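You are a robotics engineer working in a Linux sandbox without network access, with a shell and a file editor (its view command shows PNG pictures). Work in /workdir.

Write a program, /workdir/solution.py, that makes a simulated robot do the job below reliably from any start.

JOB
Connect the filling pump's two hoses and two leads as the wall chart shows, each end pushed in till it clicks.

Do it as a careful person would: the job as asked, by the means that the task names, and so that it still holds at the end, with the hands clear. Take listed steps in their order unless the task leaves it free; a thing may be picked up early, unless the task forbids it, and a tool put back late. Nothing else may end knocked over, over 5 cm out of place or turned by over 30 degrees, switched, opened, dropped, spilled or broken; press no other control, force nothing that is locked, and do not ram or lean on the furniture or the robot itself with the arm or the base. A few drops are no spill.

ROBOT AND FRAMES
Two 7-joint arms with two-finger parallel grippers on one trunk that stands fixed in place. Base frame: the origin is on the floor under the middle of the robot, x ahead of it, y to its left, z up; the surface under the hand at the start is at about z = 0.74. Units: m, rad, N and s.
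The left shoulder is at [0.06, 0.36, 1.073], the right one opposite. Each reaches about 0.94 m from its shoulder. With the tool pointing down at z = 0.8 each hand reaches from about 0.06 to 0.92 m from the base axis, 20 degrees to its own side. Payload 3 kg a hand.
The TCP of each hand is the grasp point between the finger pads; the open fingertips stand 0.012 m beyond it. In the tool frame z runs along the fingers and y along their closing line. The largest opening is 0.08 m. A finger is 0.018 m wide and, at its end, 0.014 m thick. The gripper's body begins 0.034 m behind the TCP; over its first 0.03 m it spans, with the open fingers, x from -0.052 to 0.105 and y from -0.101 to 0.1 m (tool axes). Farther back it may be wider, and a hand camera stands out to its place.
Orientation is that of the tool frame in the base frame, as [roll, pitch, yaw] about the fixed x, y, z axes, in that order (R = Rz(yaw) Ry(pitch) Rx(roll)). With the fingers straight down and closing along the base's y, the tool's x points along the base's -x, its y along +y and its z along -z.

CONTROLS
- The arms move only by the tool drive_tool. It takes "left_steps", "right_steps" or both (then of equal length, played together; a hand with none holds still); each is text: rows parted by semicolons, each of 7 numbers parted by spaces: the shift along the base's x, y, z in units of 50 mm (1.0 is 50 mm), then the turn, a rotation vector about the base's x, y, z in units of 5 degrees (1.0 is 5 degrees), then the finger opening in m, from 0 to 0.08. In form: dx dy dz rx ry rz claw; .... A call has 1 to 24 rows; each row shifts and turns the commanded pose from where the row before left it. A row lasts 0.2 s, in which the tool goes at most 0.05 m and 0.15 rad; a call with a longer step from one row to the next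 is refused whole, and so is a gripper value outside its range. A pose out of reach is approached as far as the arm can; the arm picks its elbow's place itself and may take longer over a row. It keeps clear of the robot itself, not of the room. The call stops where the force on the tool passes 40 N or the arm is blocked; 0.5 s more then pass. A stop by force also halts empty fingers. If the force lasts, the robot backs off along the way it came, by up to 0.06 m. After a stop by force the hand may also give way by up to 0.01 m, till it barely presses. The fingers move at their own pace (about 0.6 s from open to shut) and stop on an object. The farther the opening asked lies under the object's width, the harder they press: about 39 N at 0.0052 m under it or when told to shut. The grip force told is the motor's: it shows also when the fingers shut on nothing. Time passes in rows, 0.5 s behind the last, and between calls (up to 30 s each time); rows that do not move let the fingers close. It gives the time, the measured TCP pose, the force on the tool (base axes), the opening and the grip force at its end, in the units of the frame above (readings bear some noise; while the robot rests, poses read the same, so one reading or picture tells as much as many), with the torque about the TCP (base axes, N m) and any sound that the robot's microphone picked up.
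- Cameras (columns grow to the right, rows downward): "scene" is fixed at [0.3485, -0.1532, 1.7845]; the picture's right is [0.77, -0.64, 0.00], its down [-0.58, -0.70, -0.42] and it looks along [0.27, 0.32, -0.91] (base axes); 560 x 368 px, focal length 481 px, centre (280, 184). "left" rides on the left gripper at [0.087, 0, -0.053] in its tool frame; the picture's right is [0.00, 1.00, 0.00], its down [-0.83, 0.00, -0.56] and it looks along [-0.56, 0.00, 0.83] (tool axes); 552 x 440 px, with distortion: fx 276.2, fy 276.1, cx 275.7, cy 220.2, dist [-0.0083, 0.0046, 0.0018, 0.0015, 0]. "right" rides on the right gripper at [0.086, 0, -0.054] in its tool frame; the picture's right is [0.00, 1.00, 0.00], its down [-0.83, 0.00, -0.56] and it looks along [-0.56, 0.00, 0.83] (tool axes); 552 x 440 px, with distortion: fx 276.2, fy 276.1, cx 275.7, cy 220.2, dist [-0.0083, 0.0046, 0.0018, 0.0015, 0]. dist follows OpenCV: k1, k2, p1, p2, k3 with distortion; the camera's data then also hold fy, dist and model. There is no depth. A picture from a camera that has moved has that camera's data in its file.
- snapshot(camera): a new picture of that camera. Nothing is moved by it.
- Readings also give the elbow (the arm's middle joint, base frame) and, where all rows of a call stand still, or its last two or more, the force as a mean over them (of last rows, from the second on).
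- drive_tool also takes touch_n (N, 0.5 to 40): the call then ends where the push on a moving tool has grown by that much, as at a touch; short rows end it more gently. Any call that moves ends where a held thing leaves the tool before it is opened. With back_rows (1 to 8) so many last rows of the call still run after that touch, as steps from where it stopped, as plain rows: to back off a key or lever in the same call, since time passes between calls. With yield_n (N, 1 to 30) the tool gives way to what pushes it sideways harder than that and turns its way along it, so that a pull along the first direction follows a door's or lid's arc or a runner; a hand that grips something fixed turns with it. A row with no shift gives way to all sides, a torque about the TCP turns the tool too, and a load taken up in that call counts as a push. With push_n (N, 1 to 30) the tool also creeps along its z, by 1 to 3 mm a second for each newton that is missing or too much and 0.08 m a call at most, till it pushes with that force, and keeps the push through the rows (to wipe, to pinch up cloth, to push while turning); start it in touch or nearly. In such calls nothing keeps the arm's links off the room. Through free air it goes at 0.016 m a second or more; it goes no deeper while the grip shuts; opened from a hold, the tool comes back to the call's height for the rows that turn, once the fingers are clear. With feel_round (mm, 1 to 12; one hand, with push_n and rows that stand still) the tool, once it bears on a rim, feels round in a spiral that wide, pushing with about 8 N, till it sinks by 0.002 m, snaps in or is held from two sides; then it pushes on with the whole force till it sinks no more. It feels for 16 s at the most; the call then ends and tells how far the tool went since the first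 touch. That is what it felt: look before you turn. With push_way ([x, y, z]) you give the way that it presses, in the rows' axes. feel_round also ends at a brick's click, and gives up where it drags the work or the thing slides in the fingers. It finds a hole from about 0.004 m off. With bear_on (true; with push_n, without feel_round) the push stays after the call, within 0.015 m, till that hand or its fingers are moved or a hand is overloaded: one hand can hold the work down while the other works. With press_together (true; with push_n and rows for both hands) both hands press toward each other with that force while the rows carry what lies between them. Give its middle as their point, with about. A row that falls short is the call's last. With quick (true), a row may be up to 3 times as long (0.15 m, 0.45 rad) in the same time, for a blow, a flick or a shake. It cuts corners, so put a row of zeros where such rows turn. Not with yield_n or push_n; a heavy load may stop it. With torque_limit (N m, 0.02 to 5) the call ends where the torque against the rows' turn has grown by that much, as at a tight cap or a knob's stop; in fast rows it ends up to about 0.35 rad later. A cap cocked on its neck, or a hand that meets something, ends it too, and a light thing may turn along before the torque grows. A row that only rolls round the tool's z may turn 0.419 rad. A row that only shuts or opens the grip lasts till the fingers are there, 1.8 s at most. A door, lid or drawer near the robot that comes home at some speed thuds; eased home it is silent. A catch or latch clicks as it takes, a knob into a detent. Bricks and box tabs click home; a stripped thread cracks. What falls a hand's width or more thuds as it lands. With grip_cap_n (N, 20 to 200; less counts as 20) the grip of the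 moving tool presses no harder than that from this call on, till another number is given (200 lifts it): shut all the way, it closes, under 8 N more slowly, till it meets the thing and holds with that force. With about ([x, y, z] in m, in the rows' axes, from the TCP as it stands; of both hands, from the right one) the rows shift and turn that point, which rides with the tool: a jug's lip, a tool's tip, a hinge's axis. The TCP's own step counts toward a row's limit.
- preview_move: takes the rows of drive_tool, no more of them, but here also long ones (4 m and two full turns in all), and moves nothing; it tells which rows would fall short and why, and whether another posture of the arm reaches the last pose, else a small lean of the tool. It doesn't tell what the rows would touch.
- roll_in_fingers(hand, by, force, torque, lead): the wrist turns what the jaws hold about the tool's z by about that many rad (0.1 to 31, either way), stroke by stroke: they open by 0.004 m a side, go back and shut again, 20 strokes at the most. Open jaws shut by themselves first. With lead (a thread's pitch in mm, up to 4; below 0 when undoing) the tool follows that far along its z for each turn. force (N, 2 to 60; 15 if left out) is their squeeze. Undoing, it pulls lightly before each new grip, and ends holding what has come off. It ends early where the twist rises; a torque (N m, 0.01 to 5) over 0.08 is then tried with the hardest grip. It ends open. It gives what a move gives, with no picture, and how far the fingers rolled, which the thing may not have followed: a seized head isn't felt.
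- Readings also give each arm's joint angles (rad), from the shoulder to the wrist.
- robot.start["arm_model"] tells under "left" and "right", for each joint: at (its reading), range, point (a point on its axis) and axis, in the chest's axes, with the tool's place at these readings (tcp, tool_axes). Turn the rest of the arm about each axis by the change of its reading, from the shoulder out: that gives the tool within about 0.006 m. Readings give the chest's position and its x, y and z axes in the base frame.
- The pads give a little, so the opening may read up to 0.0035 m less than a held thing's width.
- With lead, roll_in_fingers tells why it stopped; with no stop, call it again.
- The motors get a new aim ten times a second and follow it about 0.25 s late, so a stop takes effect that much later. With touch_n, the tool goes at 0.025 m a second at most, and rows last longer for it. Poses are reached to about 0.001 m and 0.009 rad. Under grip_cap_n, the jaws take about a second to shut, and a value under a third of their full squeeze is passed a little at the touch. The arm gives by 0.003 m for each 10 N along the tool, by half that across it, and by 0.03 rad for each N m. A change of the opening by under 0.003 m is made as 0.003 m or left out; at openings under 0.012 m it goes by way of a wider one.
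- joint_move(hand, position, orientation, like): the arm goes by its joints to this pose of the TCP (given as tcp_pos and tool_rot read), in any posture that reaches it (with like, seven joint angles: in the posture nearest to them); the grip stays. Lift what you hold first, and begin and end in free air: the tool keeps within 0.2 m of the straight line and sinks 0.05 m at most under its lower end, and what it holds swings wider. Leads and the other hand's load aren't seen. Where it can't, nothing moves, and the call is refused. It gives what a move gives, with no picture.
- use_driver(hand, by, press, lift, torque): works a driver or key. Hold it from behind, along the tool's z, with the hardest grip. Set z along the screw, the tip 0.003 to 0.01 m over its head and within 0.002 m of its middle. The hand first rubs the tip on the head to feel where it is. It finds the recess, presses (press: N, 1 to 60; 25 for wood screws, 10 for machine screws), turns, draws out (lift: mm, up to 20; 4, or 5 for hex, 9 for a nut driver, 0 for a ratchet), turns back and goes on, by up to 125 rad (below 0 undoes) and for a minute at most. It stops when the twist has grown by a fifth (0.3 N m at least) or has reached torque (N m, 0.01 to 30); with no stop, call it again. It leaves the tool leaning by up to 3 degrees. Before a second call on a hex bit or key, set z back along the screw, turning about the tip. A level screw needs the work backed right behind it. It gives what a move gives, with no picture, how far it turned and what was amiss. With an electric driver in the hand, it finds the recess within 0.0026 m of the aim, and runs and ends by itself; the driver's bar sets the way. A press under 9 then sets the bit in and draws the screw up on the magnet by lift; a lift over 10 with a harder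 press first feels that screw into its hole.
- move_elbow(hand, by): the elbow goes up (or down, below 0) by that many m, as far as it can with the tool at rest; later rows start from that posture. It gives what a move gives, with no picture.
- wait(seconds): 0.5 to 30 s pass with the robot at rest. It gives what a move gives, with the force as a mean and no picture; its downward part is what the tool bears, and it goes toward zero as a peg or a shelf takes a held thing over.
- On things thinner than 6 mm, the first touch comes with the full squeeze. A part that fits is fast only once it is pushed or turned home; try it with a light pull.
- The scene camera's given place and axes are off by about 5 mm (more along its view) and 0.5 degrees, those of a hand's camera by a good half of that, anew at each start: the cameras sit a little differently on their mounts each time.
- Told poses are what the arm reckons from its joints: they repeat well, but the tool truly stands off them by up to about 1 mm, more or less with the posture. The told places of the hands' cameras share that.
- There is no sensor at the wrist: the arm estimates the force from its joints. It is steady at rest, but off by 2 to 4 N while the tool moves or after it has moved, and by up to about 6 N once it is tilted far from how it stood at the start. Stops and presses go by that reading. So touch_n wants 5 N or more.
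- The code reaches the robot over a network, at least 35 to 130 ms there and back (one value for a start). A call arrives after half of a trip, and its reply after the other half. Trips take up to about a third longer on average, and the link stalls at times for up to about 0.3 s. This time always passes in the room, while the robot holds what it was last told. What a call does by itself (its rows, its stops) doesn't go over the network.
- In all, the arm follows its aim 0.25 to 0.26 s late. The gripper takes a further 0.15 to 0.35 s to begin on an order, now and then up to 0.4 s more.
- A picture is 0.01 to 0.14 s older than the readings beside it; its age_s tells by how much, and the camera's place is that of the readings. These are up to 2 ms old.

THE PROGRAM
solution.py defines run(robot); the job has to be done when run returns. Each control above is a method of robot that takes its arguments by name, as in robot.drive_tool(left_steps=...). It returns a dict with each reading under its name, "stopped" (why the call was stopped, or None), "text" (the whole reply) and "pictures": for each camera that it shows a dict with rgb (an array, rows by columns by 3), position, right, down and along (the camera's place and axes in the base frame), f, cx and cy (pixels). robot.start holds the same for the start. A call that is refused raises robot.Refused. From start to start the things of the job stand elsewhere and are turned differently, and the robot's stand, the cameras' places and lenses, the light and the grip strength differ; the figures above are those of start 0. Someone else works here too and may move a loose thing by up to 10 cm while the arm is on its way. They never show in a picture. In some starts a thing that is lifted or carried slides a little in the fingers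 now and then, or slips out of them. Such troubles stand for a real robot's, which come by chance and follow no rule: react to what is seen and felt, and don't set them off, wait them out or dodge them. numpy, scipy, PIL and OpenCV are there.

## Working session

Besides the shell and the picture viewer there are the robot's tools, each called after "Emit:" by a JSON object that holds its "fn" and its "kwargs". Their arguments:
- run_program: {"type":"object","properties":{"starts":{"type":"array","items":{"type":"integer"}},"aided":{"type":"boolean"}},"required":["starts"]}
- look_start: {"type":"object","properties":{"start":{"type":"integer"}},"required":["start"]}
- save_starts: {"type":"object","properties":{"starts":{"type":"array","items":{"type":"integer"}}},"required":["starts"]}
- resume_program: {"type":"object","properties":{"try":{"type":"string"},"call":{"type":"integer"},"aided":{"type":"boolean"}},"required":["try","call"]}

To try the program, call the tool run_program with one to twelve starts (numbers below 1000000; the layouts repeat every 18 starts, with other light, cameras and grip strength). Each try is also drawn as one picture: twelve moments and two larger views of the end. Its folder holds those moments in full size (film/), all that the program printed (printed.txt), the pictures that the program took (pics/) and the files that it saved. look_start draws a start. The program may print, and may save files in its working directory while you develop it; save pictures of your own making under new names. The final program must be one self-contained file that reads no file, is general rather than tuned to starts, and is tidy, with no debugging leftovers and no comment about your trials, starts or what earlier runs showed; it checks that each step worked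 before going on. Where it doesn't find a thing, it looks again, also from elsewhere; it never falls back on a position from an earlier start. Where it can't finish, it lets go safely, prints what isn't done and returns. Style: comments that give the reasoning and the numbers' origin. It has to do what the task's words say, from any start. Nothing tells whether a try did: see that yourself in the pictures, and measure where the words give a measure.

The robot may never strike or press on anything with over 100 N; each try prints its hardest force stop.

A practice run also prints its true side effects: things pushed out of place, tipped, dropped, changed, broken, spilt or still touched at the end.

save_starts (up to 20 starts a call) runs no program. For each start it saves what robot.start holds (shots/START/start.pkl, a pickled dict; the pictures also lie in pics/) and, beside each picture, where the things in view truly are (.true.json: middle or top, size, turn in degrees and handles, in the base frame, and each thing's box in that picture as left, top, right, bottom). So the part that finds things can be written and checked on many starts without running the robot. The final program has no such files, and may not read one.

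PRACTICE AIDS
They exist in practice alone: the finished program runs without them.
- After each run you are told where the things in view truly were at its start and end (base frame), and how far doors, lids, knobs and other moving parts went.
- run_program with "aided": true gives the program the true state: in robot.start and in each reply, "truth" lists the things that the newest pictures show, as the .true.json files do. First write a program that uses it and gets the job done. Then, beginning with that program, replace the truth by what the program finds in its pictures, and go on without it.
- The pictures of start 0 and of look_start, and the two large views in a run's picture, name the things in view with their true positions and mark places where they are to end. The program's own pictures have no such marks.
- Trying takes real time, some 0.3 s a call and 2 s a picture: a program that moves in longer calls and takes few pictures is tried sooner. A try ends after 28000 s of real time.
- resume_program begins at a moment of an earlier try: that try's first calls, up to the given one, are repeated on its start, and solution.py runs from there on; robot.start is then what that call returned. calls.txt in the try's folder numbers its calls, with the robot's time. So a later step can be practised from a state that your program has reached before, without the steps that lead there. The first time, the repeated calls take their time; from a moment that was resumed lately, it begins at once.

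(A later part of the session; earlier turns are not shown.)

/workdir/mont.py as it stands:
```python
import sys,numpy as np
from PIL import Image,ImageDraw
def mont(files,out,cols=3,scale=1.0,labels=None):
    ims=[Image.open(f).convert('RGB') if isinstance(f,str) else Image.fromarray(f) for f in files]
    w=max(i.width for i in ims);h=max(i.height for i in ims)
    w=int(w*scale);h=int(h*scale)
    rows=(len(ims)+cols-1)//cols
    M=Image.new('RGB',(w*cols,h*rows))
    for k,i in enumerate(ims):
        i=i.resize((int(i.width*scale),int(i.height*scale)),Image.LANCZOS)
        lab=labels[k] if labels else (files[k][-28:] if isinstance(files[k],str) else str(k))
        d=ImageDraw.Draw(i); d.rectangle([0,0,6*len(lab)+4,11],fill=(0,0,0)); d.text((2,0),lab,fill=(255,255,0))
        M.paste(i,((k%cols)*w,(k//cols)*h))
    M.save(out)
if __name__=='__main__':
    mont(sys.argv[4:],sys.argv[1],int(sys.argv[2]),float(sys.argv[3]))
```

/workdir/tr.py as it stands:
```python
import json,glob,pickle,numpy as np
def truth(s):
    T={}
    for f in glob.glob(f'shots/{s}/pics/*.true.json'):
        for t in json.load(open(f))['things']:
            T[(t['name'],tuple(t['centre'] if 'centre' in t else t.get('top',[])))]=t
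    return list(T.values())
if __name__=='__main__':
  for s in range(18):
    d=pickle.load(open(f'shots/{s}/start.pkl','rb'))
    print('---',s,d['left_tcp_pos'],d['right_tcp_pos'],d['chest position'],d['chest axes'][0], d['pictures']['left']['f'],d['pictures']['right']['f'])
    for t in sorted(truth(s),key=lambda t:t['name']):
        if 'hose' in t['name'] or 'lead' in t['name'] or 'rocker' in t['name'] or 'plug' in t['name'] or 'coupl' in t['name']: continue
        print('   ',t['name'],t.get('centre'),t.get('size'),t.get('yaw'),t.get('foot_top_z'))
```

View /workdir/v/a.png

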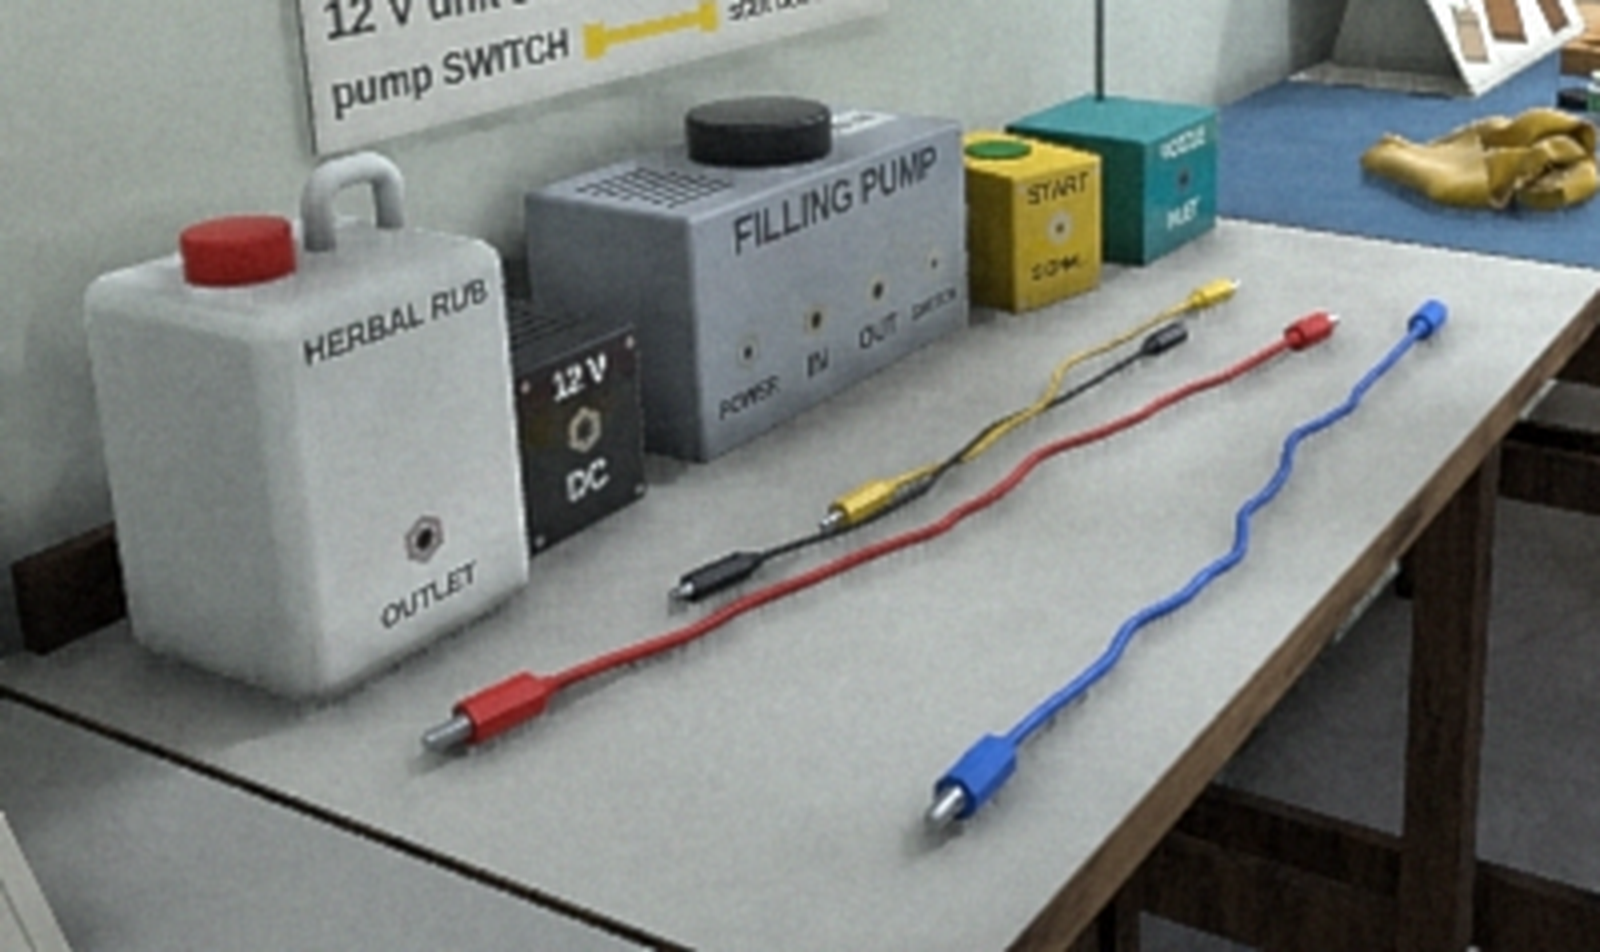

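View /workdir/v/b.png

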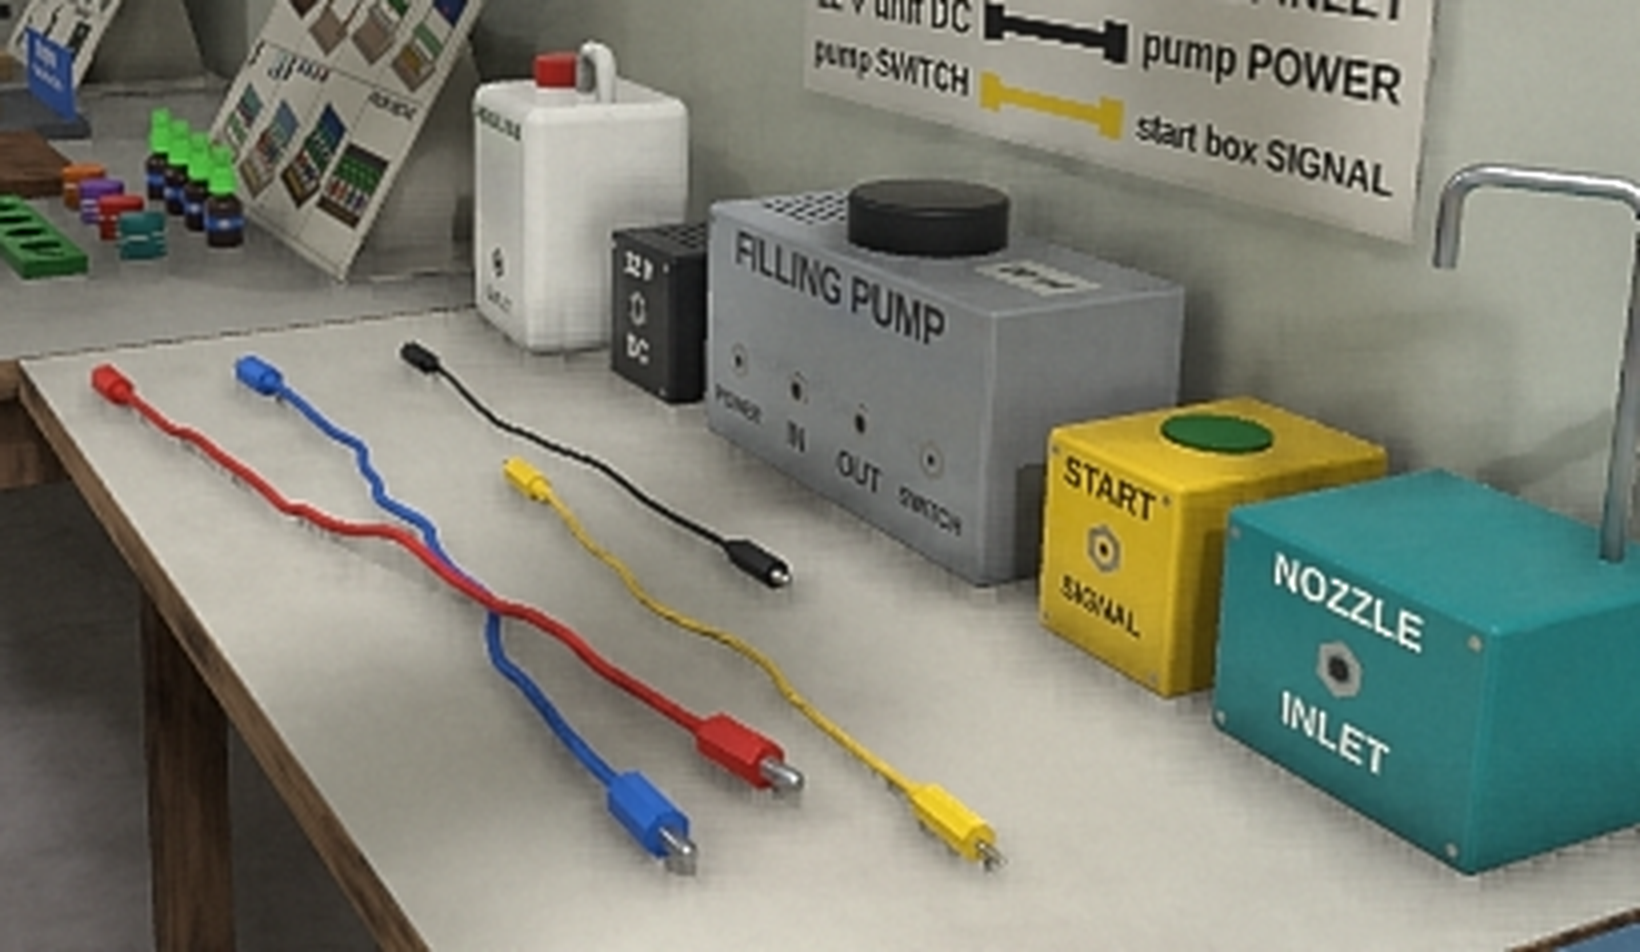

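```bash
cd /workdir; python3 -c "
from tr import *
for s in range(18):
    print('---',s)
    for t in sorted(truth(s),key=lambda t:t['name']):
        if 'plug' in t['name'] or 'coupl' in t['name']: print('   ',t['name'],t['centre'],t['yaw'],t['tilt'],end=';')
    print()
" | cut -c1-420
```

```text
--- 0
    black plug [0.662, 0.422, 0.746] 165.0 90;    black plug [0.619, 0.052, 0.747] 110.0 88;    blue coupling [0.44, 0.464, 0.748] -135.0 90;    blue coupling [0.598, -0.078, 0.749] 113.0 87;    red coupling [0.589, 0.346, 0.748] -135.0 90;    red coupling [0.535, -0.217, 0.748] -66.0 90;    yellow plug [0.593, 0.2, 0.746] 57.0 90;    yellow plug [0.631, -0.182, 0.746] 24.0 90;
--- 1
    black plug [0.631, 0.336, 0.746] 67.0 90;    black plug [0.594, -0.04, 0.746] 170.0 90;    blue coupling [0.448, 0.421, 0.748] -161.0 90;    blue coupling [0.468, -0.145, 0.748] -119.0 90;    red coupling [0.631, 0.465, 0.748] -150.0 90;    red coupling [0.521, -0.091, 0.748] -36.0 90;    yellow plug [0.62, 0.247, 0.746] -15.0 90;    yellow plug [0.605, -0.134, 0.746] 166.0 90;
--- 2
    black plug [0.614, 0.403, 0.746] -13.0 90;    black plug [0.538, 0.035, 0.748] 68.0 83;    blue coupling [0.508, 0.472, 0.748] -147.0 90;    blue coupling [0.593, -0.086, 0.748] 96.0 89;    red coupling [0.63, 0.314, 0.748] 85.0 90;    red coupling [0.505, -0.238, 0.748] -19.0 90;    yellow plug [0.517, 0.162, 0.747] 118.0 88;    yellow plug [0.631, -0.203, 0.746] 20.0 90;
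--- 3
    black plug [0.525, 0.377, 0.746] 56.0 90;    black plug [0.502, 0.001, 0.746] 129.0 90;    blue coupling [0.56, 0.474, 0.748] -153.0 90;    blue coupling [0.563, -0.091, 0.748] -129.0 90;    red coupling [0.583, 0.344, 0.748] -150.0 90;    red coupling [0.594, -0.222, 0.748] -15.0 90;    yellow plug [0.687, 0.193, 0.746] 30.0 90;    yellow plug [0.663, -0.19, 0.746] 66.0 90;
--- 4
    black plug [0.494, 0.451, 0.746] 35.0 90;    black plug [0.592, 0.085, 0.746] 49.0 90;    blue coupling [0.538, 0.454, 0.748] 90.0 89;    blue coupling [0.486, -0.109, 0.748] -35.0 90;    red coupling [0.654, 0.292, 0.748] -150.0 90;    red coupling [0.561, -0.267, 0.748] -53.0 90;    yellow plug [0.517, 0.253, 0.746] 16.0 90;    yellow plug [0.61, -0.119, 0.747] 100.0 87;
--- 5
    black plug [0.55, 0.433, 0.746] 44.0 90;    black plug [0.615, 0.061, 0.746] 40.0 90;    blue coupling [0.43, 0.394, 0.748] -160.0 90;    blue coupling [0.453, -0.172, 0.748] -118.0 90;    red coupling [0.523, 0.32, 0.748] -151.0 90;    red coupling [0.584, -0.243, 0.748] -9.0 90;    yellow plug [0.548, 0.185, 0.746] 52.0 90;    yellow plug [0.621, -0.191, 0.746] 87.0 90;
--- 6
    black plug [0.637, 0.455, 0.746] -138.0 90;    black plug [0.534, 0.089, 0.746] -66.0 90;    blue coupling [0.506, 0.485, 0.748] -150.0 90;    blue coupling [0.634, -0.066, 0.748] -121.0 90;    red coupling [0.552, 0.541, 0.748] 7.0 90;    red coupling [0.695, 0.0, 0.752] -153.0 89;    yellow plug [0.687, 0.279, 0.746] 33.0 90;    yellow plug [0.676, -0.105, 0.746] 29.0 90;
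--- 7
    black plug [0.659, 0.424, 0.746] -1.0 90;    black plug [0.581, 0.056, 0.753] -156.0 91;    blue coupling [0.589, 0.456, 0.748] -166.0 90;    blue coupling [0.691, -0.098, 0.748] -41.0 90;    red coupling [0.567, 0.313, 0.748] -86.0 90;    red coupling [0.638, -0.249, 0.748] -10.0 90;    yellow plug [0.711, 0.219, 0.746] -11.0 90;    yellow plug [0.647, -0.153, 0.746] -174.0 90;
--- 8
    black plug [0.571, 0.42, 0.746] 23.0 90;    black plug [0.579, 0.041, 0.746] -133.0 90;    blue coupling [0.548, 0.473, 0.748] -163.0 90;    blue coupling [0.456, -0.084, 0.748] -111.0 90;    red coupling [0.434, 0.431, 0.749] -146.0 90;    red coupling [0.563, -0.107, 0.749] 1.0 90;    yellow plug [0.599, 0.172, 0.746] 33.0 90;    yellow plug [0.616, -0.211, 0.746] 63.0 90;
--- 9
    black plug [0.572, 0.398, 0.746] 49.0 90;    black plug [0.662, 0.03, 0.746] 49.0 90;    blue coupling [0.466, 0.396, 0.748] -165.0 90;    blue coupling [0.444, -0.17, 0.748] -123.0 90;    red coupling [0.501, 0.413, 0.748] -151.0 90;    red coupling [0.497, -0.153, 0.748] -17.0 90;    yellow plug [0.62, 0.223, 0.751] -146.0 91;    yellow plug [0.542, -0.153, 0.746] 20.0 90;
--- 10
    black plug [0.525, 0.521, 0.746] 58.0 90;    black plug [0.66, 0.167, 0.746] -110.0 90;    blue coupling [0.468, 0.553, 0.748] -162.0 90;    blue coupling [0.47, -0.013, 0.748] -121.0 90;    red coupling [0.61, 0.5, 0.748] 94.0 90;    red coupling [0.539, -0.062, 0.748] -16.0 90;    yellow plug [0.644, 0.26, 0.747] 73.0 88;    yellow plug [0.636, -0.122, 0.746] 94.0 90;
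--- 11
    black plug [0.597, 0.355, 0.746] 156.0 90;    black plug [0.658, -0.014, 0.746] 171.0 90;    blue coupling [0.443, 0.445, 0.748] -160.0 90;    blue coupling [0.469, -0.12, 0.748] -118.0 90;    red coupling [0.501, 0.378, 0.748] -144.0 90;    red coupling [0.561, -0.185, 0.748] -11.0 90;    yellow plug [0.661, 0.33, 0.746] 13.0 90;    yellow plug [0.567, -0.042, 0.746] 22.0 90;
--- 12
    black plug [0.549, 0.38, 0.747] 125.0 88;    black plug [0.618, 0.023, 0.746] 3.0 90;    blue coupling [0.619, 0.512, 0.748] -151.0 90;    blue coupling [0.719, -0.045, 0.748] 105.0 89;    red coupling [0.557, 0.501, 0.748] -139.0 90;    red coupling [0.613, -0.063, 0.748] -71.0 90;    yellow plug [0.69, 0.216, 0.746] 27.0 90;    yellow plug [0.685, -0.168, 0.746] 42.0 90;
--- 13
    black plug [0.511, 0.456, 0.746] -151.0 90;    black plug [0.544, 0.078, 0.746] 20.0 90;    blue coupling [0.432, 0.455, 0.748] -158.0 90;    blue coupling [0.474, -0.109, 0.748] -116.0 90;    red coupling [0.525, 0.392, 0.748] 31.0 89;    red coupling [0.491, -0.173, 0.748] -60.0 90;    yellow plug [0.641, 0.193, 0.746] 21.0 90;    yellow plug [0.557, -0.182, 0.746] 57.0 90;
--- 14
    black plug [0.619, 0.41, 0.746] 47.0 90;    black plug [0.641, 0.031, 0.746] 46.0 90;    blue coupling [0.515, 0.412, 0.748] -78.0 90;    blue coupling [0.489, -0.153, 0.748] -69.0 90;    red coupling [0.432, 0.429, 0.748] -175.0 90;    red coupling [0.543, -0.126, 0.748] 12.0 90;    yellow plug [0.591, 0.188, 0.746] 33.0 90;    yellow plug [0.584, -0.196, 0.746] 69.0 90;
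--- 15
    black plug [0.645, 0.477, 0.746] 31.0 90;    black plug [0.59, 0.101, 0.746] 28.0 90;    blue coupling [0.552, 0.485, 0.748] -167.0 90;    blue coupling [0.48, -0.076, 0.748] -121.0 90;    red coupling [0.576, 0.352, 0.748] -160.0 90;    red coupling [0.622, -0.21, 0.748] -17.0 90;    yellow plug [0.71, 0.25, 0.746] 28.0 90;    yellow plug [0.673, -0.132, 0.746] 64.0 90;
--- 16
    black plug [0.677, 0.466, 0.746] 27.0 90;    black plug [0.565, 0.104, 0.746] 25.0 90;    blue coupling [0.475, 0.366, 0.748] -165.0 90;    blue coupling [0.448, -0.199, 0.748] -123.0 90;    red coupling [0.518, 0.293, 0.748] -153.0 90;    red coupling [0.492, -0.272, 0.748] -19.0 90;    yellow plug [0.624, 0.119, 0.746] 23.0 90;    yellow plug [0.553, -0.259, 0.746] 59.0 90;
--- 17
    black plug [0.556, 0.467, 0.746] 56.0 90;    black plug [0.649, 0.099, 0.746] 43.0 90;    blue coupling [0.497, 0.403, 0.748] -166.0 90;    blue coupling [0.467, -0.162, 0.748] -124.0 90;    red coupling [0.543, 0.343, 0.748] -153.0 90;    red coupling [0.524, -0.223, 0.748] -19.0 90;    yellow plug [0.587, 0.262, 0.746] 28.0 90;    yellow plug [0.587, -0.122, 0.746] 77.0 90;
```

Emit:
{"fn": "look_start", "kwargs": {"start": 17}}

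```text
time: 0.0
left_tcp_pos: [0.4827, 0.3072, 1.0781]
left_tool_rot: [3.141, 0.0, -3.14]
left_ft_force: [0.0, 0.0, 0.0]
left_wrist_torque: [0.0, 0.0, 0.0]
left_finger_gap: 0.08
left_gripper_force: 0.0
left_joint angles: [0.052, -0.374, 0.066, 2.445, 0.028, 1.07, 0.101]
left_elbow: [0.0209, 0.3569, 1.3969]
right_tcp_pos: [0.6374, -0.0881, 1.1424]
right_tool_rot: [-3.142, -0.002, -3.142]
right_ft_force: [0.0, 0.0, 0.0]
right_wrist_torque: [0.0, 0.0, 0.0]
right_finger_gap: 0.08
right_gripper_force: 0.2
right_joint angles: [0.372, 0.25, 0.079, 1.557, -0.019, 1.337, 0.452]
right_elbow: [0.2049, -0.2971, 1.3591]
chest position: [-0.0001, -0.0002, 1.0729]
chest axes: [[1.0, 0.0004, 0.0], [-0.0004, 1.0, 0.0], [0.0, 0.0, 1.0]]
pictures: runs/002_start17/pics/000_scene.png, runs/002_start17/pics/000_right.png, runs/002_start17/pics/000_left.png
```

```bash
cd /workdir; python3 mont.py v/a.png 3 1.1 runs/002_start17/pics/000_*.png; ls runs runs/*
```

```text
runs:
002_start17

runs/002_start17:
pics
```

View /workdir/v/a.png

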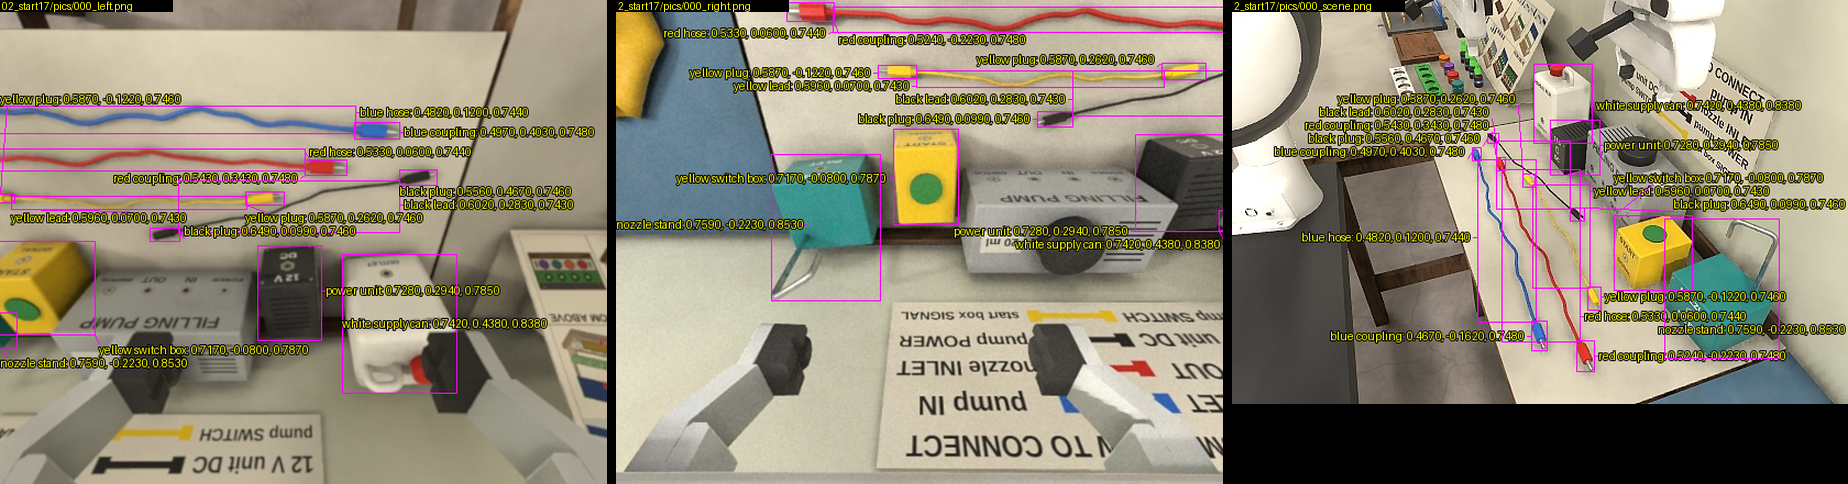

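```bash
cd /workdir; cat > solution.py <<'E'
import numpy as np, time, json, os
from scipy.spatial.transform import Rotation as Rot
R0=np.diag([-1.,1,-1])
def ori(yaw,tilt,roll=0,flip=False):
    R=Rot.from_euler('z',yaw,degrees=True)*Rot.from_euler('x',roll,degrees=True)*Rot.from_euler('y',-tilt,degrees=True)
    return R.as_matrix()@(R0@np.diag([-1.,-1,1]) if flip else R0)
class B:
    def __init__(s,robot): s.r=robot; s.st=robot.start; s.g={'left':.08,'right':.08}
    def pose(s,h): return np.array(s.st[h+'_tcp_pos']),Rot.from_euler('xyz',s.st[h+'_tool_rot']).as_matrix()
    def go(s,h,p,R,g=None,v=.045,**kw):
        p0,Ra=s.pose(h); d=np.array(p)-p0; w=Rot.from_matrix(R@Ra.T).as_rotvec()
        if g is not None: s.g[h]=g
        n=int(max(1,np.ceil(np.linalg.norm(d)/v),np.ceil(np.linalg.norm(w)/.14)))
        row=' '.join('%.5f'%x for x in [*(d/n/.05),*(np.degrees(w)/n/5),s.g[h]])
        t=time.time()
        s.st=s.r.drive_tool(**{h+'_steps':';'.join([row]*n)},**kw)
        q,Rq=s.pose(h)
        print(h,'n',n,'err',np.round(q-p,4),np.round(Rot.from_matrix(Rq@R.T).as_rotvec(),3),s.st['stopped'],'q',s.st[h+'_joint angles'],'t',s.st['time'],'real %.1f'%(time.time()-t), list(s.st.get('pictures',{}).keys()))
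def run(robot):
    print(os.getcwd(),os.listdir('.'),[m for m in dir(robot) if m[0]!='_'])
    b=B(robot)
    b.go('left',[.45,.2,1.05],ori(0,0),.02)
    print(b.st['text']); print(b.st.keys())
    b.go('right',[.45,-.03,1.17],ori(90,56))
    t=time.time(); r=robot.snapshot(camera='right'); print(time.time()-t, r['text'], r.keys())
    b.go('right',[.45,-.03,1.23],ori(90,56))
    robot.snapshot(camera='right')
    b.go('left',[.45,.2,1.05],ori(-90,0),.02)
    robot.snapshot(camera='right')
    b.go('left',[.45,.2,1.05],ori(90,0),.02)
    robot.snapshot(camera='right')
    b.go('right',[.5,-.2,1.05],ori(0,0))
    b.go('left',[.5,.43,1.0],ori(0,0),.08)
    for y in (.43,.30,.16,.05):
        b.go('left',[.62,y,.86],ori(0,35))
        robot.snapshot(camera='left')
    b.go('left',[.5,.43,1.0],ori(0,0),.08)
    for y in (-.08,-.22):
        b.go('right',[.61,y,.86],ori(0,35))
        robot.snapshot(camera='right')
    print(json.dumps(b.st.get('truth')))
E
```

```text
(no output)
```

Emit:
{"fn": "run_program", "kwargs": {"starts": [17], "aided": true}}

```text
start 17: the program ran to its end; ended at 26 s after 24 calls; force stops 0; side effects: none; picture: runs/003_start17/film.png
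truly, at the start (base frame, m): blue hose middle [0.482, 0.12, 0.744]; blue coupling middle [0.497, 0.403, 0.748], turned -166.0 degrees; blue coupling middle [0.467, -0.162, 0.748], turned -124.0 degrees; red hose middle [0.533, 0.06, 0.744]; red coupling middle [0.543, 0.343, 0.748], turned -153.0 degrees; red coupling middle [0.524, -0.223, 0.748], turned -19.0 degrees; black lead middle [0.602, 0.283, 0.743]; black plug middle [0.556, 0.467, 0.746], turned 56.0 degrees; black plug middle [0.649, 0.099, 0.746], turned 43.0 degrees; yellow lead middle [0.596, 0.07, 0.743]; yellow plug middle [0.587, 0.262, 0.746], turned 28.0 degrees; yellow plug middle [0.587, -0.122, 0.746], turned 77.0 degrees; yellow switch box middle [0.717, -0.08, 0.787], turned -88.0 degrees; power unit middle [0.728, 0.294, 0.785], turned -85.0 degrees; white supply can middle [0.742, 0.438, 0.838], turned -83.0 degrees; nozzle stand middle [0.759, -0.223, 0.853], turned -84.0 degrees
truly, at the end (base frame, m): blue hose middle [0.482, 0.12, 0.744]; blue coupling middle [0.497, 0.403, 0.748], turned -166.0 degrees; blue coupling middle [0.467, -0.162, 0.748], turned -124.0 degrees; red hose middle [0.533, 0.06, 0.744]; red coupling middle [0.543, 0.343, 0.748], turned -153.0 degrees; black lead middle [0.602, 0.283, 0.743]; black plug middle [0.556, 0.467, 0.746], turned 56.0 degrees; black plug middle [0.649, 0.099, 0.746], turned 43.0 degrees; yellow lead middle [0.596, 0.07, 0.743]; yellow plug middle [0.587, 0.262, 0.746], turned 28.0 degrees; yellow plug middle [0.587, -0.122, 0.746], turned 77.0 degrees; nozzle stand middle [0.759, -0.223, 0.853], turned -84.0 degrees; yellow switch box middle [0.717, -0.08, 0.787], turned -88.0 degrees; filling pump middle [0.776, 0.105, 0.817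], turned -90.0 degrees; power unit middle [0.728, 0.294, 0.785], turned -85.0 degrees; white supply can middle [0.742, 0.438, 0.838], turned -83.0 degrees
0.389, 0.105, 2.192, -1.986, 0.119, 2.077] t 25.5 real 0.3 []
[{"name": "blue hose", "centre": [0.482, 0.12, 0.744], "corners": [[0.469, -0.137, 0.748], [0.469, -0.137, 0.748], [0.496, 0.378, 0.748], [0.496, 0.378, 0.748]], "top_z": 0.748}, {"name": "blue coupling", "centre": [0.497, 0.403, 0.748], "size": [0.017, 0.017, 0.046], "yaw": -166.0, "tilt": 90, "foot_top_z": [0.74, 0.757]}, {"name": "blue coupling", "centre": [0.467, -0.162, 0.748], "size": [0.017, 0.017, 0.046], "yaw": -124.0, "tilt": 90, "foot_top_z": [0.74, 0.757]}, {"name": "red hose", "centre": [0.533, 0.06, 0.744], "corners": [[0.542, 0.318, 0.748], [0.525, -0.198, 0.748], [0.525, -0.198, 0.748], [0.542, 0.318, 0.748]], "top_z": 0.748}, {"name": "red coupling", "centre": [0.543, 0.343, 0.748], "size": [0.017, 0.017, 0.046], "yaw": -153.0, "tilt": 90, "foot_top_z": [0.74, 0.757]}, {"name": "red coupling", "centre": [0.524, -0.223, 0.748], "size": [0.017, 0.017, 0.046], "yaw": -19.0, "tilt": 90, "foot_top_z": [0.74, 0.757]}, {"name": "black lead", "centre": [0.602, 0.283, 0.743], "corners": [[0.561, 0.446, 0.746], [0.643, 0.12, 0.746], [0.643, 0.12, 0.746], [0.561, 0.446, 0.746]], "top_z": 0.746}, {"name": "black plug", "centre": [0.556, 0.467, 0.746], "size": [0.013, 0.013, 0.04], "yaw": 56.0, "tilt": 90, "foot_top_z": [0.74, 0.753]}, {"name": "black plug", "centre": [0.649, 0.099, 0.746], "size": [0.013, 0.013, 0.04], "yaw": 43.0, "tilt": 90, "foot_top_z": [0.74, 0.753]}, {"name": "yellow lead", "centre": [0.596, 0.07, 0.743], "corners": [[0.591, 0.238, 0.746], [0.588, -0.098, 0.746], [0.588, -0.098, 0.746], [0.591, 0.238, 0.746]], "top_z": 0.746}, {"name":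 "yellow plug", "centre": [0.587, 0.262, 0.746], "size": [0.013, 0.013, 0.044], "yaw": 28.0, "tilt": 90, "foot_top_z": [0.74, 0.753]}, {"name": "yellow plug", "centre": [0.587, -0.122, 0.746], "size": [0.013, 0.013, 0.044], "yaw": 77.0, "tilt": 90, "foot_top_z": [0.74, 0.753]}, {"name": "nozzle stand", "centre": [0.759, -0.223, 0.853], "size": [0.12, 0.11, 0.226], "yaw": -84.0, "tilt": 0, "foot_top_z": [0.74, 0.966]}, {"name": "yellow switch box", "centre": [0.717, -0.08, 0.787], "size": [0.08, 0.11, 0.093], "yaw": -88.0, "tilt": 0, "foot_top_z": [0.74, 0.833]}, {"name": "filling pump", "centre": [0.776, 0.105, 0.817], "size": [0.25, 0.11, 0.154], "yaw": -90.0, "tilt": 0, "foot_top_z": [0.74, 0.894]}, {"name": "power unit", "centre": [0.728, 0.294, 0.785], "size": [0.08, 0.11, 0.09], "yaw": -85.0, "tilt": 0, "foot_top_z": [0.74, 0.83]}]
```

```bash
cd /workdir; ls -R runs/003_start17 | head -70; cut -c1-330 runs/003_start17/printed.txt; cut -c1-200 runs/003_start17/calls.txt | head
```

```text
runs/003_start17:
calls.txt
film
film.png
pics
printed.txt
solution.py

runs/003_start17/film:
00_0s.png
01_0s.png
02_5s.png
03_5s.png
04_14s.png
05_14s.png
06_19s.png
07_19s.png
08_24s.png
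09_24s.png
10_26s.png
11_26s.png

runs/003_start17/pics:
000_left.json
000_left.png
000_right.json
000_right.png
000_scene.json
000_scene.png
003_right.json
003_right.png
006_right.json
006_right.png
008_right.json
008_right.png
011_right.json
011_right.png
016_left.json
016_left.png
018_left.json
018_left.png
020_left.json
020_left.png
022_left.json
022_left.png
026_right.json
026_right.png
028_right.json
028_right.png
/workdir/runs/003_start17 ['.link', 'solution.py', 'printed.txt', 'pics'] ['Refused', 'start']
left n 3 err [ 0.     -0.0001  0.    ] [0.002 0.002 0.004] None q [0.155, -0.365, 0.225, 2.503, 0.093, 0.998, 0.319] t 1.2 real 0.3 []
time: 1.2
left_tcp_pos: [0.45, 0.1999, 1.05]
left_tool_rot: [3.14, -0.002, -3.138]
left_ft_force: [-0.5, 0.4, -0.5]
left_wrist_torque: [-0.02, 0.12, -0.03]
left_finger_gap: 0.0198
left_gripper_force: 0.1
left_joint angles: [0.155, -0.365, 0.225, 2.503, 0.093, 0.998, 0.319]
left_elbow: [0.02, 0.348, 1.3969]
right_tcp_pos: [0.6374, -0.088, 1.1423]
right_tool_rot: [-3.14, -0.002, -3.142]
right_ft_force: [0.6, 0.1, 0.0]
right_wrist_torque: [0.03, 0.07, 0.13]
right_finger_gap: 0.08
right_gripper_force: 0.0
right_joint angles: [0.372, 0.25, 0.079, 1.557, -0.019, 1.337, 0.452]
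right_elbow: [0.2049, -0.2971, 1.3591]
left joints allow a turn about the tool's z of: [4.189, -2.443]
chest position: [-0.0001, 0.0, 1.0729]
chest axes: [[1.0, 0.0, 0.0], [0.0, 1.0, -0.0002], [0.0, 0.0002, 1.0]]
dict_keys(['stopped', 'text', 'time', 'left_tcp_pos', 'left_tool_rot', 'left_ft_force', 'left_wrist_torque', 'left_finger_gap', 'left_gripper_force', 'left_joint angles', 'left_elbow', 'right_tcp_pos', 'right_tool_rot', 'right_ft_force', 'right_wrist_torque', 'right_finger_gap', 'right_gripper_force', 'right_joint angles', 'righ
right n 13 err [-0.0003 -0.0002  0.0001] [ 0.002 -0.004  0.003] None q [0.635, -0.363, -0.117, 2.403, 1.122, 0.88, -1.73] t 4.3 real 0.7 []
0.670574426651001 taken dict_keys(['stopped', 'text', 'taken', 'truth', 'pictures'])
right n 2 err [ 0.0006  0.0006 -0.001 ] [-0.002  0.001  0.003] None q [0.613, -0.403, -0.105, 2.311, 1.028, 0.953, -1.581] t 5.3 real 0.3 []
left n 12 err [ 0.     -0.0003 -0.0002] [ 0.004  0.002 -0.009] None q [0.389, -0.354, 0.002, 2.505, -0.002, 0.995, -1.187] t 8.4 real 0.6 []
left n 23 err [ 0.0004 -0.0003 -0.0003] [0.007 0.006 0.005] None q [1.71, -0.948, -1.126, 2.429, -0.846, 1.365, -3.646] t 13.6 real 1.0 []
right n 13 err [-0.0007 -0.0011 -0.0002] [ 0.008  0.003 -0.001] None q [-0.014, -0.227, 0.346, 2.365, 0.099, 0.993, 0.271] t 17.0 real 0.7 []
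left n 12 err [-0.0436 -0.1969  0.0428] [ 1.000e-03 -4.000e-03  1.351e+00] None q [2.009, -1.726, -1.072, 2.396, -1.302, 2.023, -3.646] t 18.1 real 0.3 []
left n 11 err [-0.1626 -0.1979  0.1826] [-0.406  0.506  1.307] None q [2.014, -1.721, -1.073, 2.391, -1.302, 2.025, -3.644] t 18.9 real 0.2 []
left n 11 err [-0.1629 -0.0677  0.181 ] [-0.402  0.499  1.308] None q [2.014, -1.717, -1.077, 2.395, -1.307, 2.025, -3.644] t 19.7 real 0.2 []
left n 11 err [-0.1621  0.071   0.1811] [-0.402  0.499  1.308] None q [2.018, -1.714, -1.079, 2.391, -1.307, 2.023, -3.643] t 20.6 real 0.2 []
left n 11 err [-0.1618  0.1785  0.18  ] [-0.395  0.491  1.302] None q [2.033, -1.723, -1.077, 2.389, -1.319, 2.037, -3.644] t 21.4 real 0.2 []
left n 10 err [-0.0419 -0.2014  0.04  ] [ 0.014 -0.024  1.341] None q [2.033, -1.723, -1.077, 2.391, -1.319, 2.037, -3.644] t 22.2 real 0.2 []
right n 6 err [-0.0001  0.0001  0.0005] [ 0.001  0.002 -0.001] None q [0.339, 0.457, 0.077, 2.103, -1.541, 0.257, 1.864] t 24.0 real 0.5 []
right n 4 err [ 0.0001 -0.0006 -0.0002] [ 0.001 -0.002 -0.003] None q [0.037, 0.389, 0.105, 2.192, -1.986, 0.119, 2.077] t 25.5 real 0.3 []
[{"name": "blue hose", "centre": [0.482, 0.12, 0.744], "corners": [[0.469, -0.137, 0.748], [0.469, -0.137, 0.748], [0.496, 0.378, 0.748], [0.496, 0.378, 0.748]], "top_z": 0.748}, {"name": "blue coupling", "centre": [0.497, 0.403, 0.748], "size": [0.017, 0.017, 0.046], "yaw": -166.0, "tilt": 90, "foot_top_z": [0.74, 0.757]}, {"na
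1 1.2 s drive_tool
2 4.3 s drive_tool
3 4.4 s snapshot
4 5.3 s drive_tool
5 5.4 s snapshot
6 8.4 s drive_tool
7 8.4 s snapshot
8 13.6 s drive_tool
9 13.8 s snapshot
10 17.0 s drive_tool
```

```bash
cd /workdir; P=runs/003_start17/pics; python3 mont.py v/a.png 3 1.15 $P/003_right.png $P/006_right.png $P/008_right.png $P/011_right.png $P/026_right.png $P/028_right.png
```

```text
(no output)
```

View /workdir/v/a.png

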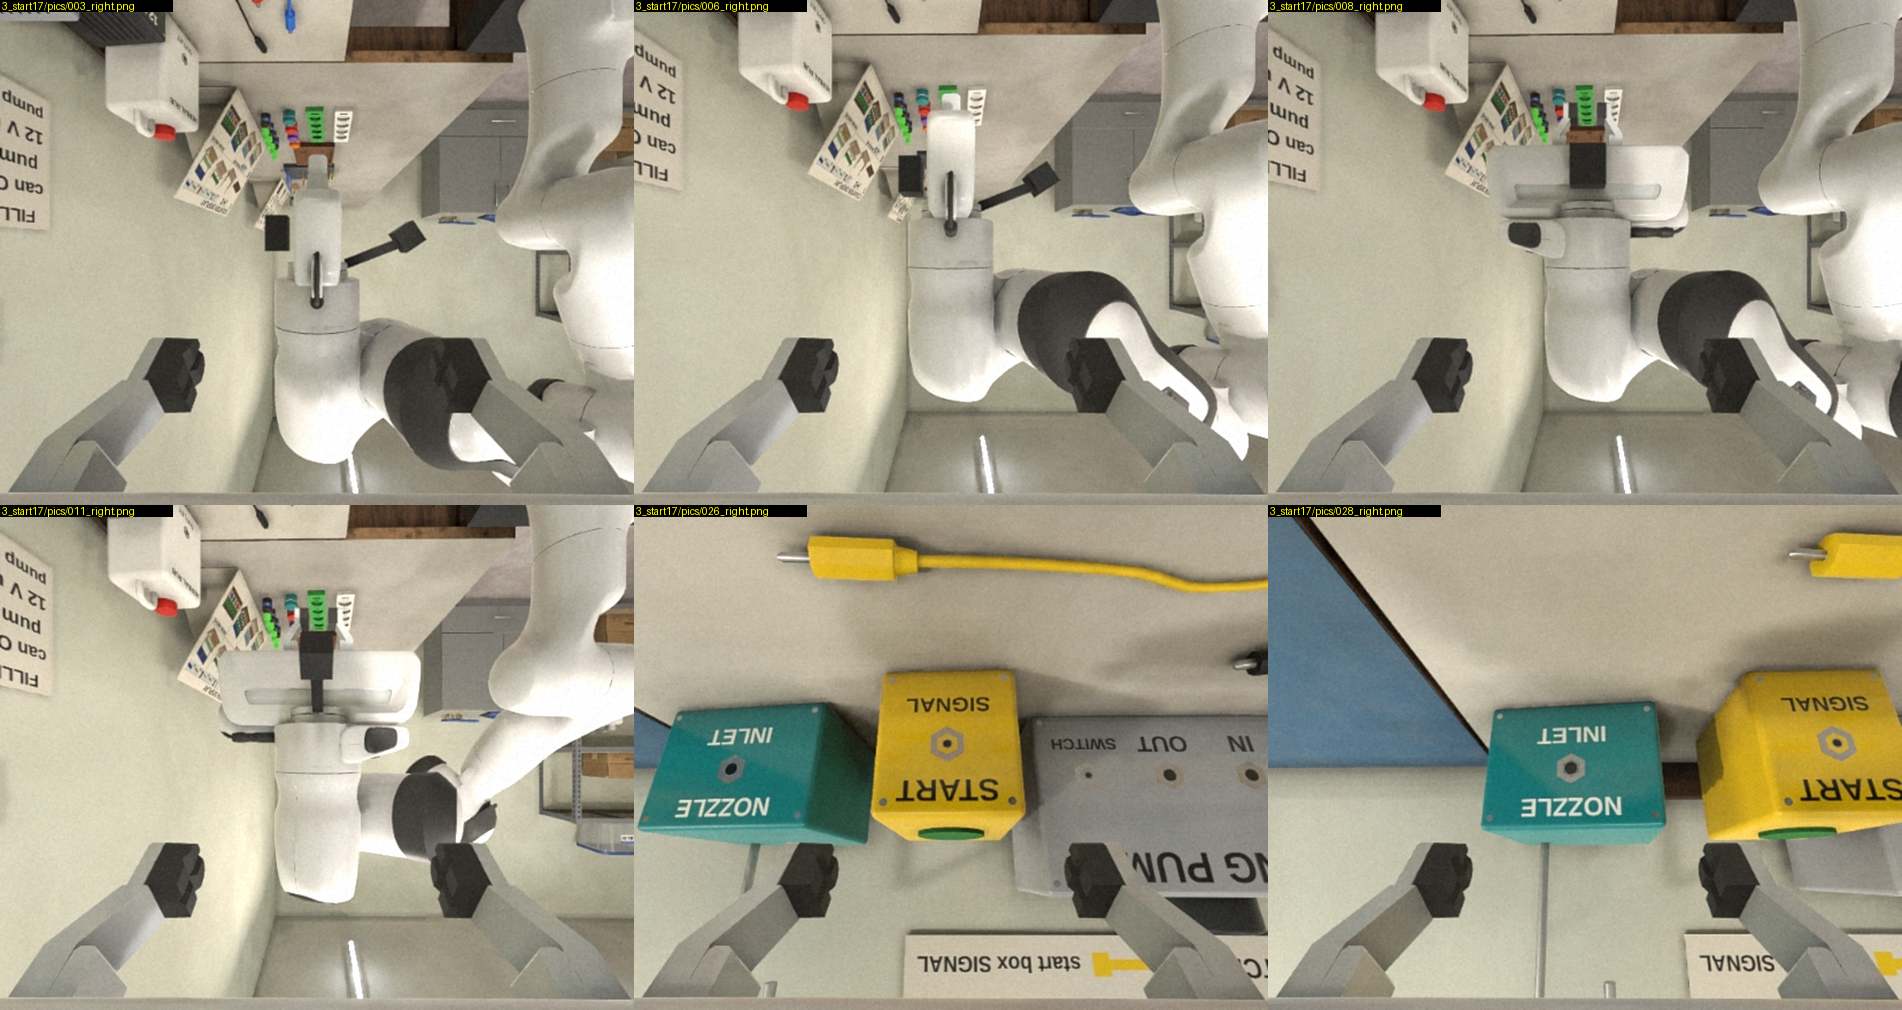

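```bash
cd /workdir; cat > cam.py <<'E'
import json,numpy as np,cv2
from PIL import Image
from scipy.spatial.transform import Rotation as Rot
def load(path):
    j=json.load(open(path[:-4]+'.json')); 
    for k in ('position','right','down','along'): j[k]=np.array(j[k])
    j['rgb']=np.array(Image.open(path).convert('RGB')); return j
def proj(c,P):
    P=np.asarray(P,float)-c['position']; z=P@c['along']; x=P@c['right']/z; y=P@c['down']/z
    if 'dist' in c:
        k1,k2,p1,p2,k3=c['dist']; r=x*x+y*y; s=1+k1*r+k2*r*r+k3*r**3
        x,y=x*s+2*p1*x*y+p2*(r+2*x*x),y*s+p1*(r+2*y*y)+2*p2*x*y
    return np.stack([c['f']*x+c['cx'],c.get('fy',c['f'])*y+c['cy']],-1)
def ortho(c,o,a,b,ra,rb,res):
    A=np.arange(ra[0],ra[1],res*np.sign(ra[1]-ra[0]));B=np.arange(rb[0],rb[1],res*np.sign(rb[1]-rb[0]))
    P=np.asarray(o)+A[None,:,None]*np.asarray(a)+B[:,None,None]*np.asarray(b)
    uv=proj(c,P).astype(np.float32)
    return cv2.remap(c['rgb'],uv[...,0],uv[...,1],cv2.INTER_CUBIC),A,B
def grid(im,A,B,step=.01,col=(0,255,0)):
    o=im.copy()
    for v in np.arange(np.ceil(A.min()/step),A.max()/step)*step:
        i=int(np.argmin(abs(A-v))); cv2.line(o,(i,0),(i,len(B)),col,1)
    for v in np.arange(np.ceil(B.min()/step),B.max()/step)*step:
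        i=int(np.argmin(abs(B-v))); cv2.line(o,(0,i),(len(A),i),col,1)
    o=cv2.addWeighted(o,.3,im,.7,0)
    for v in np.arange(np.ceil(A.min()/step),A.max()/step)*step:
        i=int(np.argmin(abs(A-v))); cv2.putText(o,'%d'%round(v*1000),(i-8,10),0,.3,(255,0,0),1)
    for v in np.arange(np.ceil(B.min()/step),B.max()/step)*step:
        i=int(np.argmin(abs(B-v))); cv2.putText(o,'%d'%round(v*1000),(0,i+3),0,.3,(255,0,0),1)
    return o
E
python3 -c "
from cam import *
from mont import mont
P='runs/003_start17/pics/'
ims=[]
c=load(P+'003_right.png'); print(c['position'])
ims.append(grid(*ortho(c,[.45,.2-.012,1.05],[-1,0,0],[0,0,-1],(-.08,.13),(-.2,.03),.0003)))
c=load(P+'008_right.png');print(c['position'])
ims.append(grid(*ortho(c,[.45,.2-.02,1.05],[-1,0,0],[0,0,-1],(-.12,.12),(-.2,.03),.0003)))
mont(ims,'v/a.png',2)
"
```

```text
[ 0.4503 -0.1243  1.1282]
[ 0.4499 -0.1236  1.1877]
```

View /workdir/v/a.png

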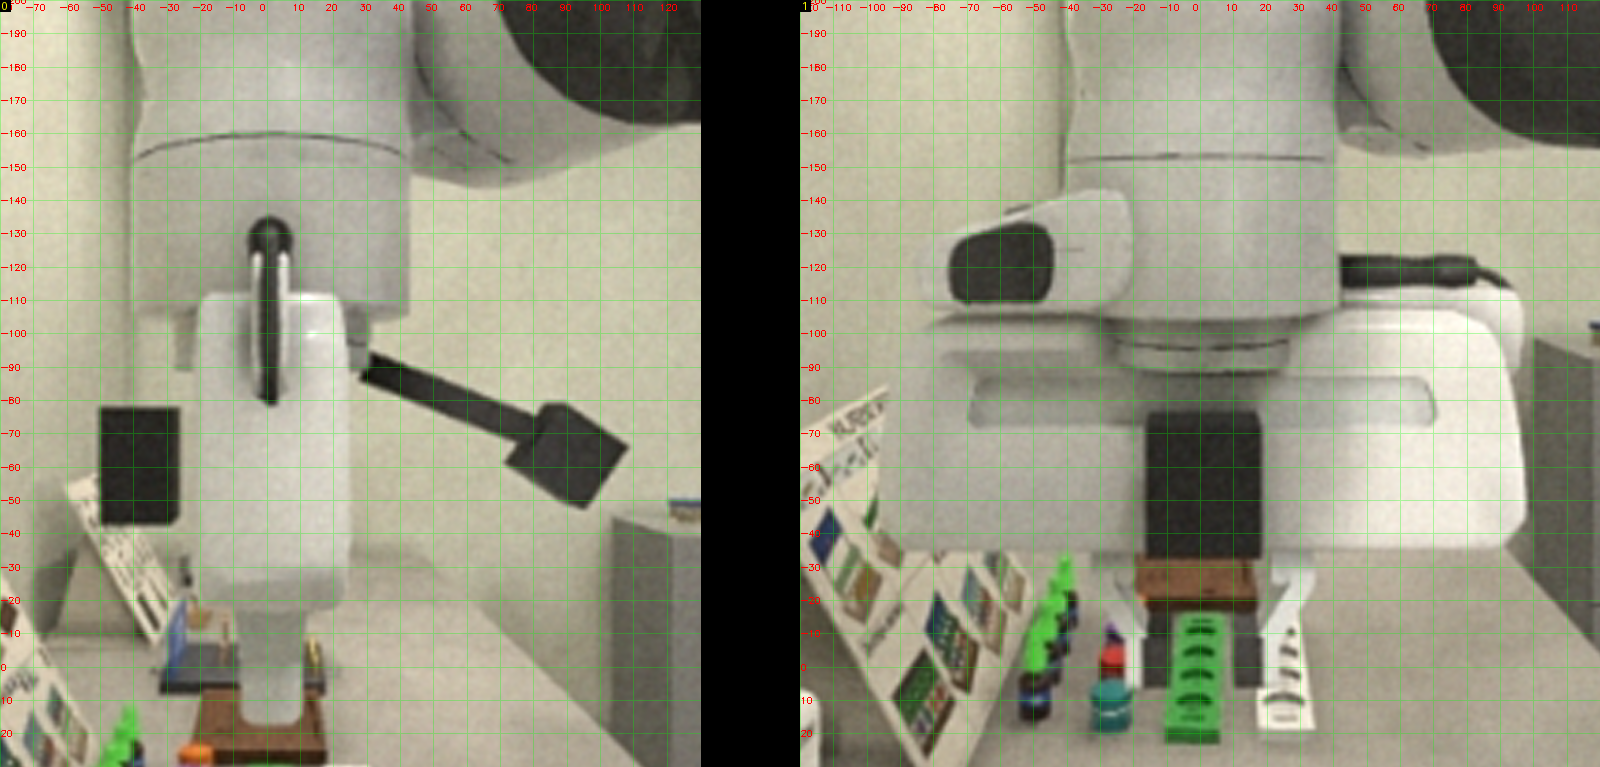

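```bash
cd /workdir; python3 -c "
from cam import *
from mont import mont
P='runs/003_start17/pics/'
ims=[]
def face(c,x,y,yaw,w,h):
    a=np.radians(yaw+90); n=np.array([np.cos(a),np.sin(a),0]); l=np.array([-n[1],n[0],0])
    return grid(*ortho(c,np.array([x,y,.74])-.055*n,l,[0,0,1],(w/2+.01,-w/2-.01),(h+.01,-.01),.00025))
c=load(P+'026_right.png'); print(c['position'])
ims.append(face(c,.717,-.08,-88,.08,.09))
ims.append(face(c,.776,.105,-90,.25,.13)[:,500:])
c=load(P+'028_right.png'); print(c['position'])
ims.append(face(c,.759,-.223,-84,.12,.09))
mont(ims,'v/a.png',3)
"
```

```text
[ 0.5087 -0.0802  0.8552]
[ 0.5093 -0.2212  0.8544]
```

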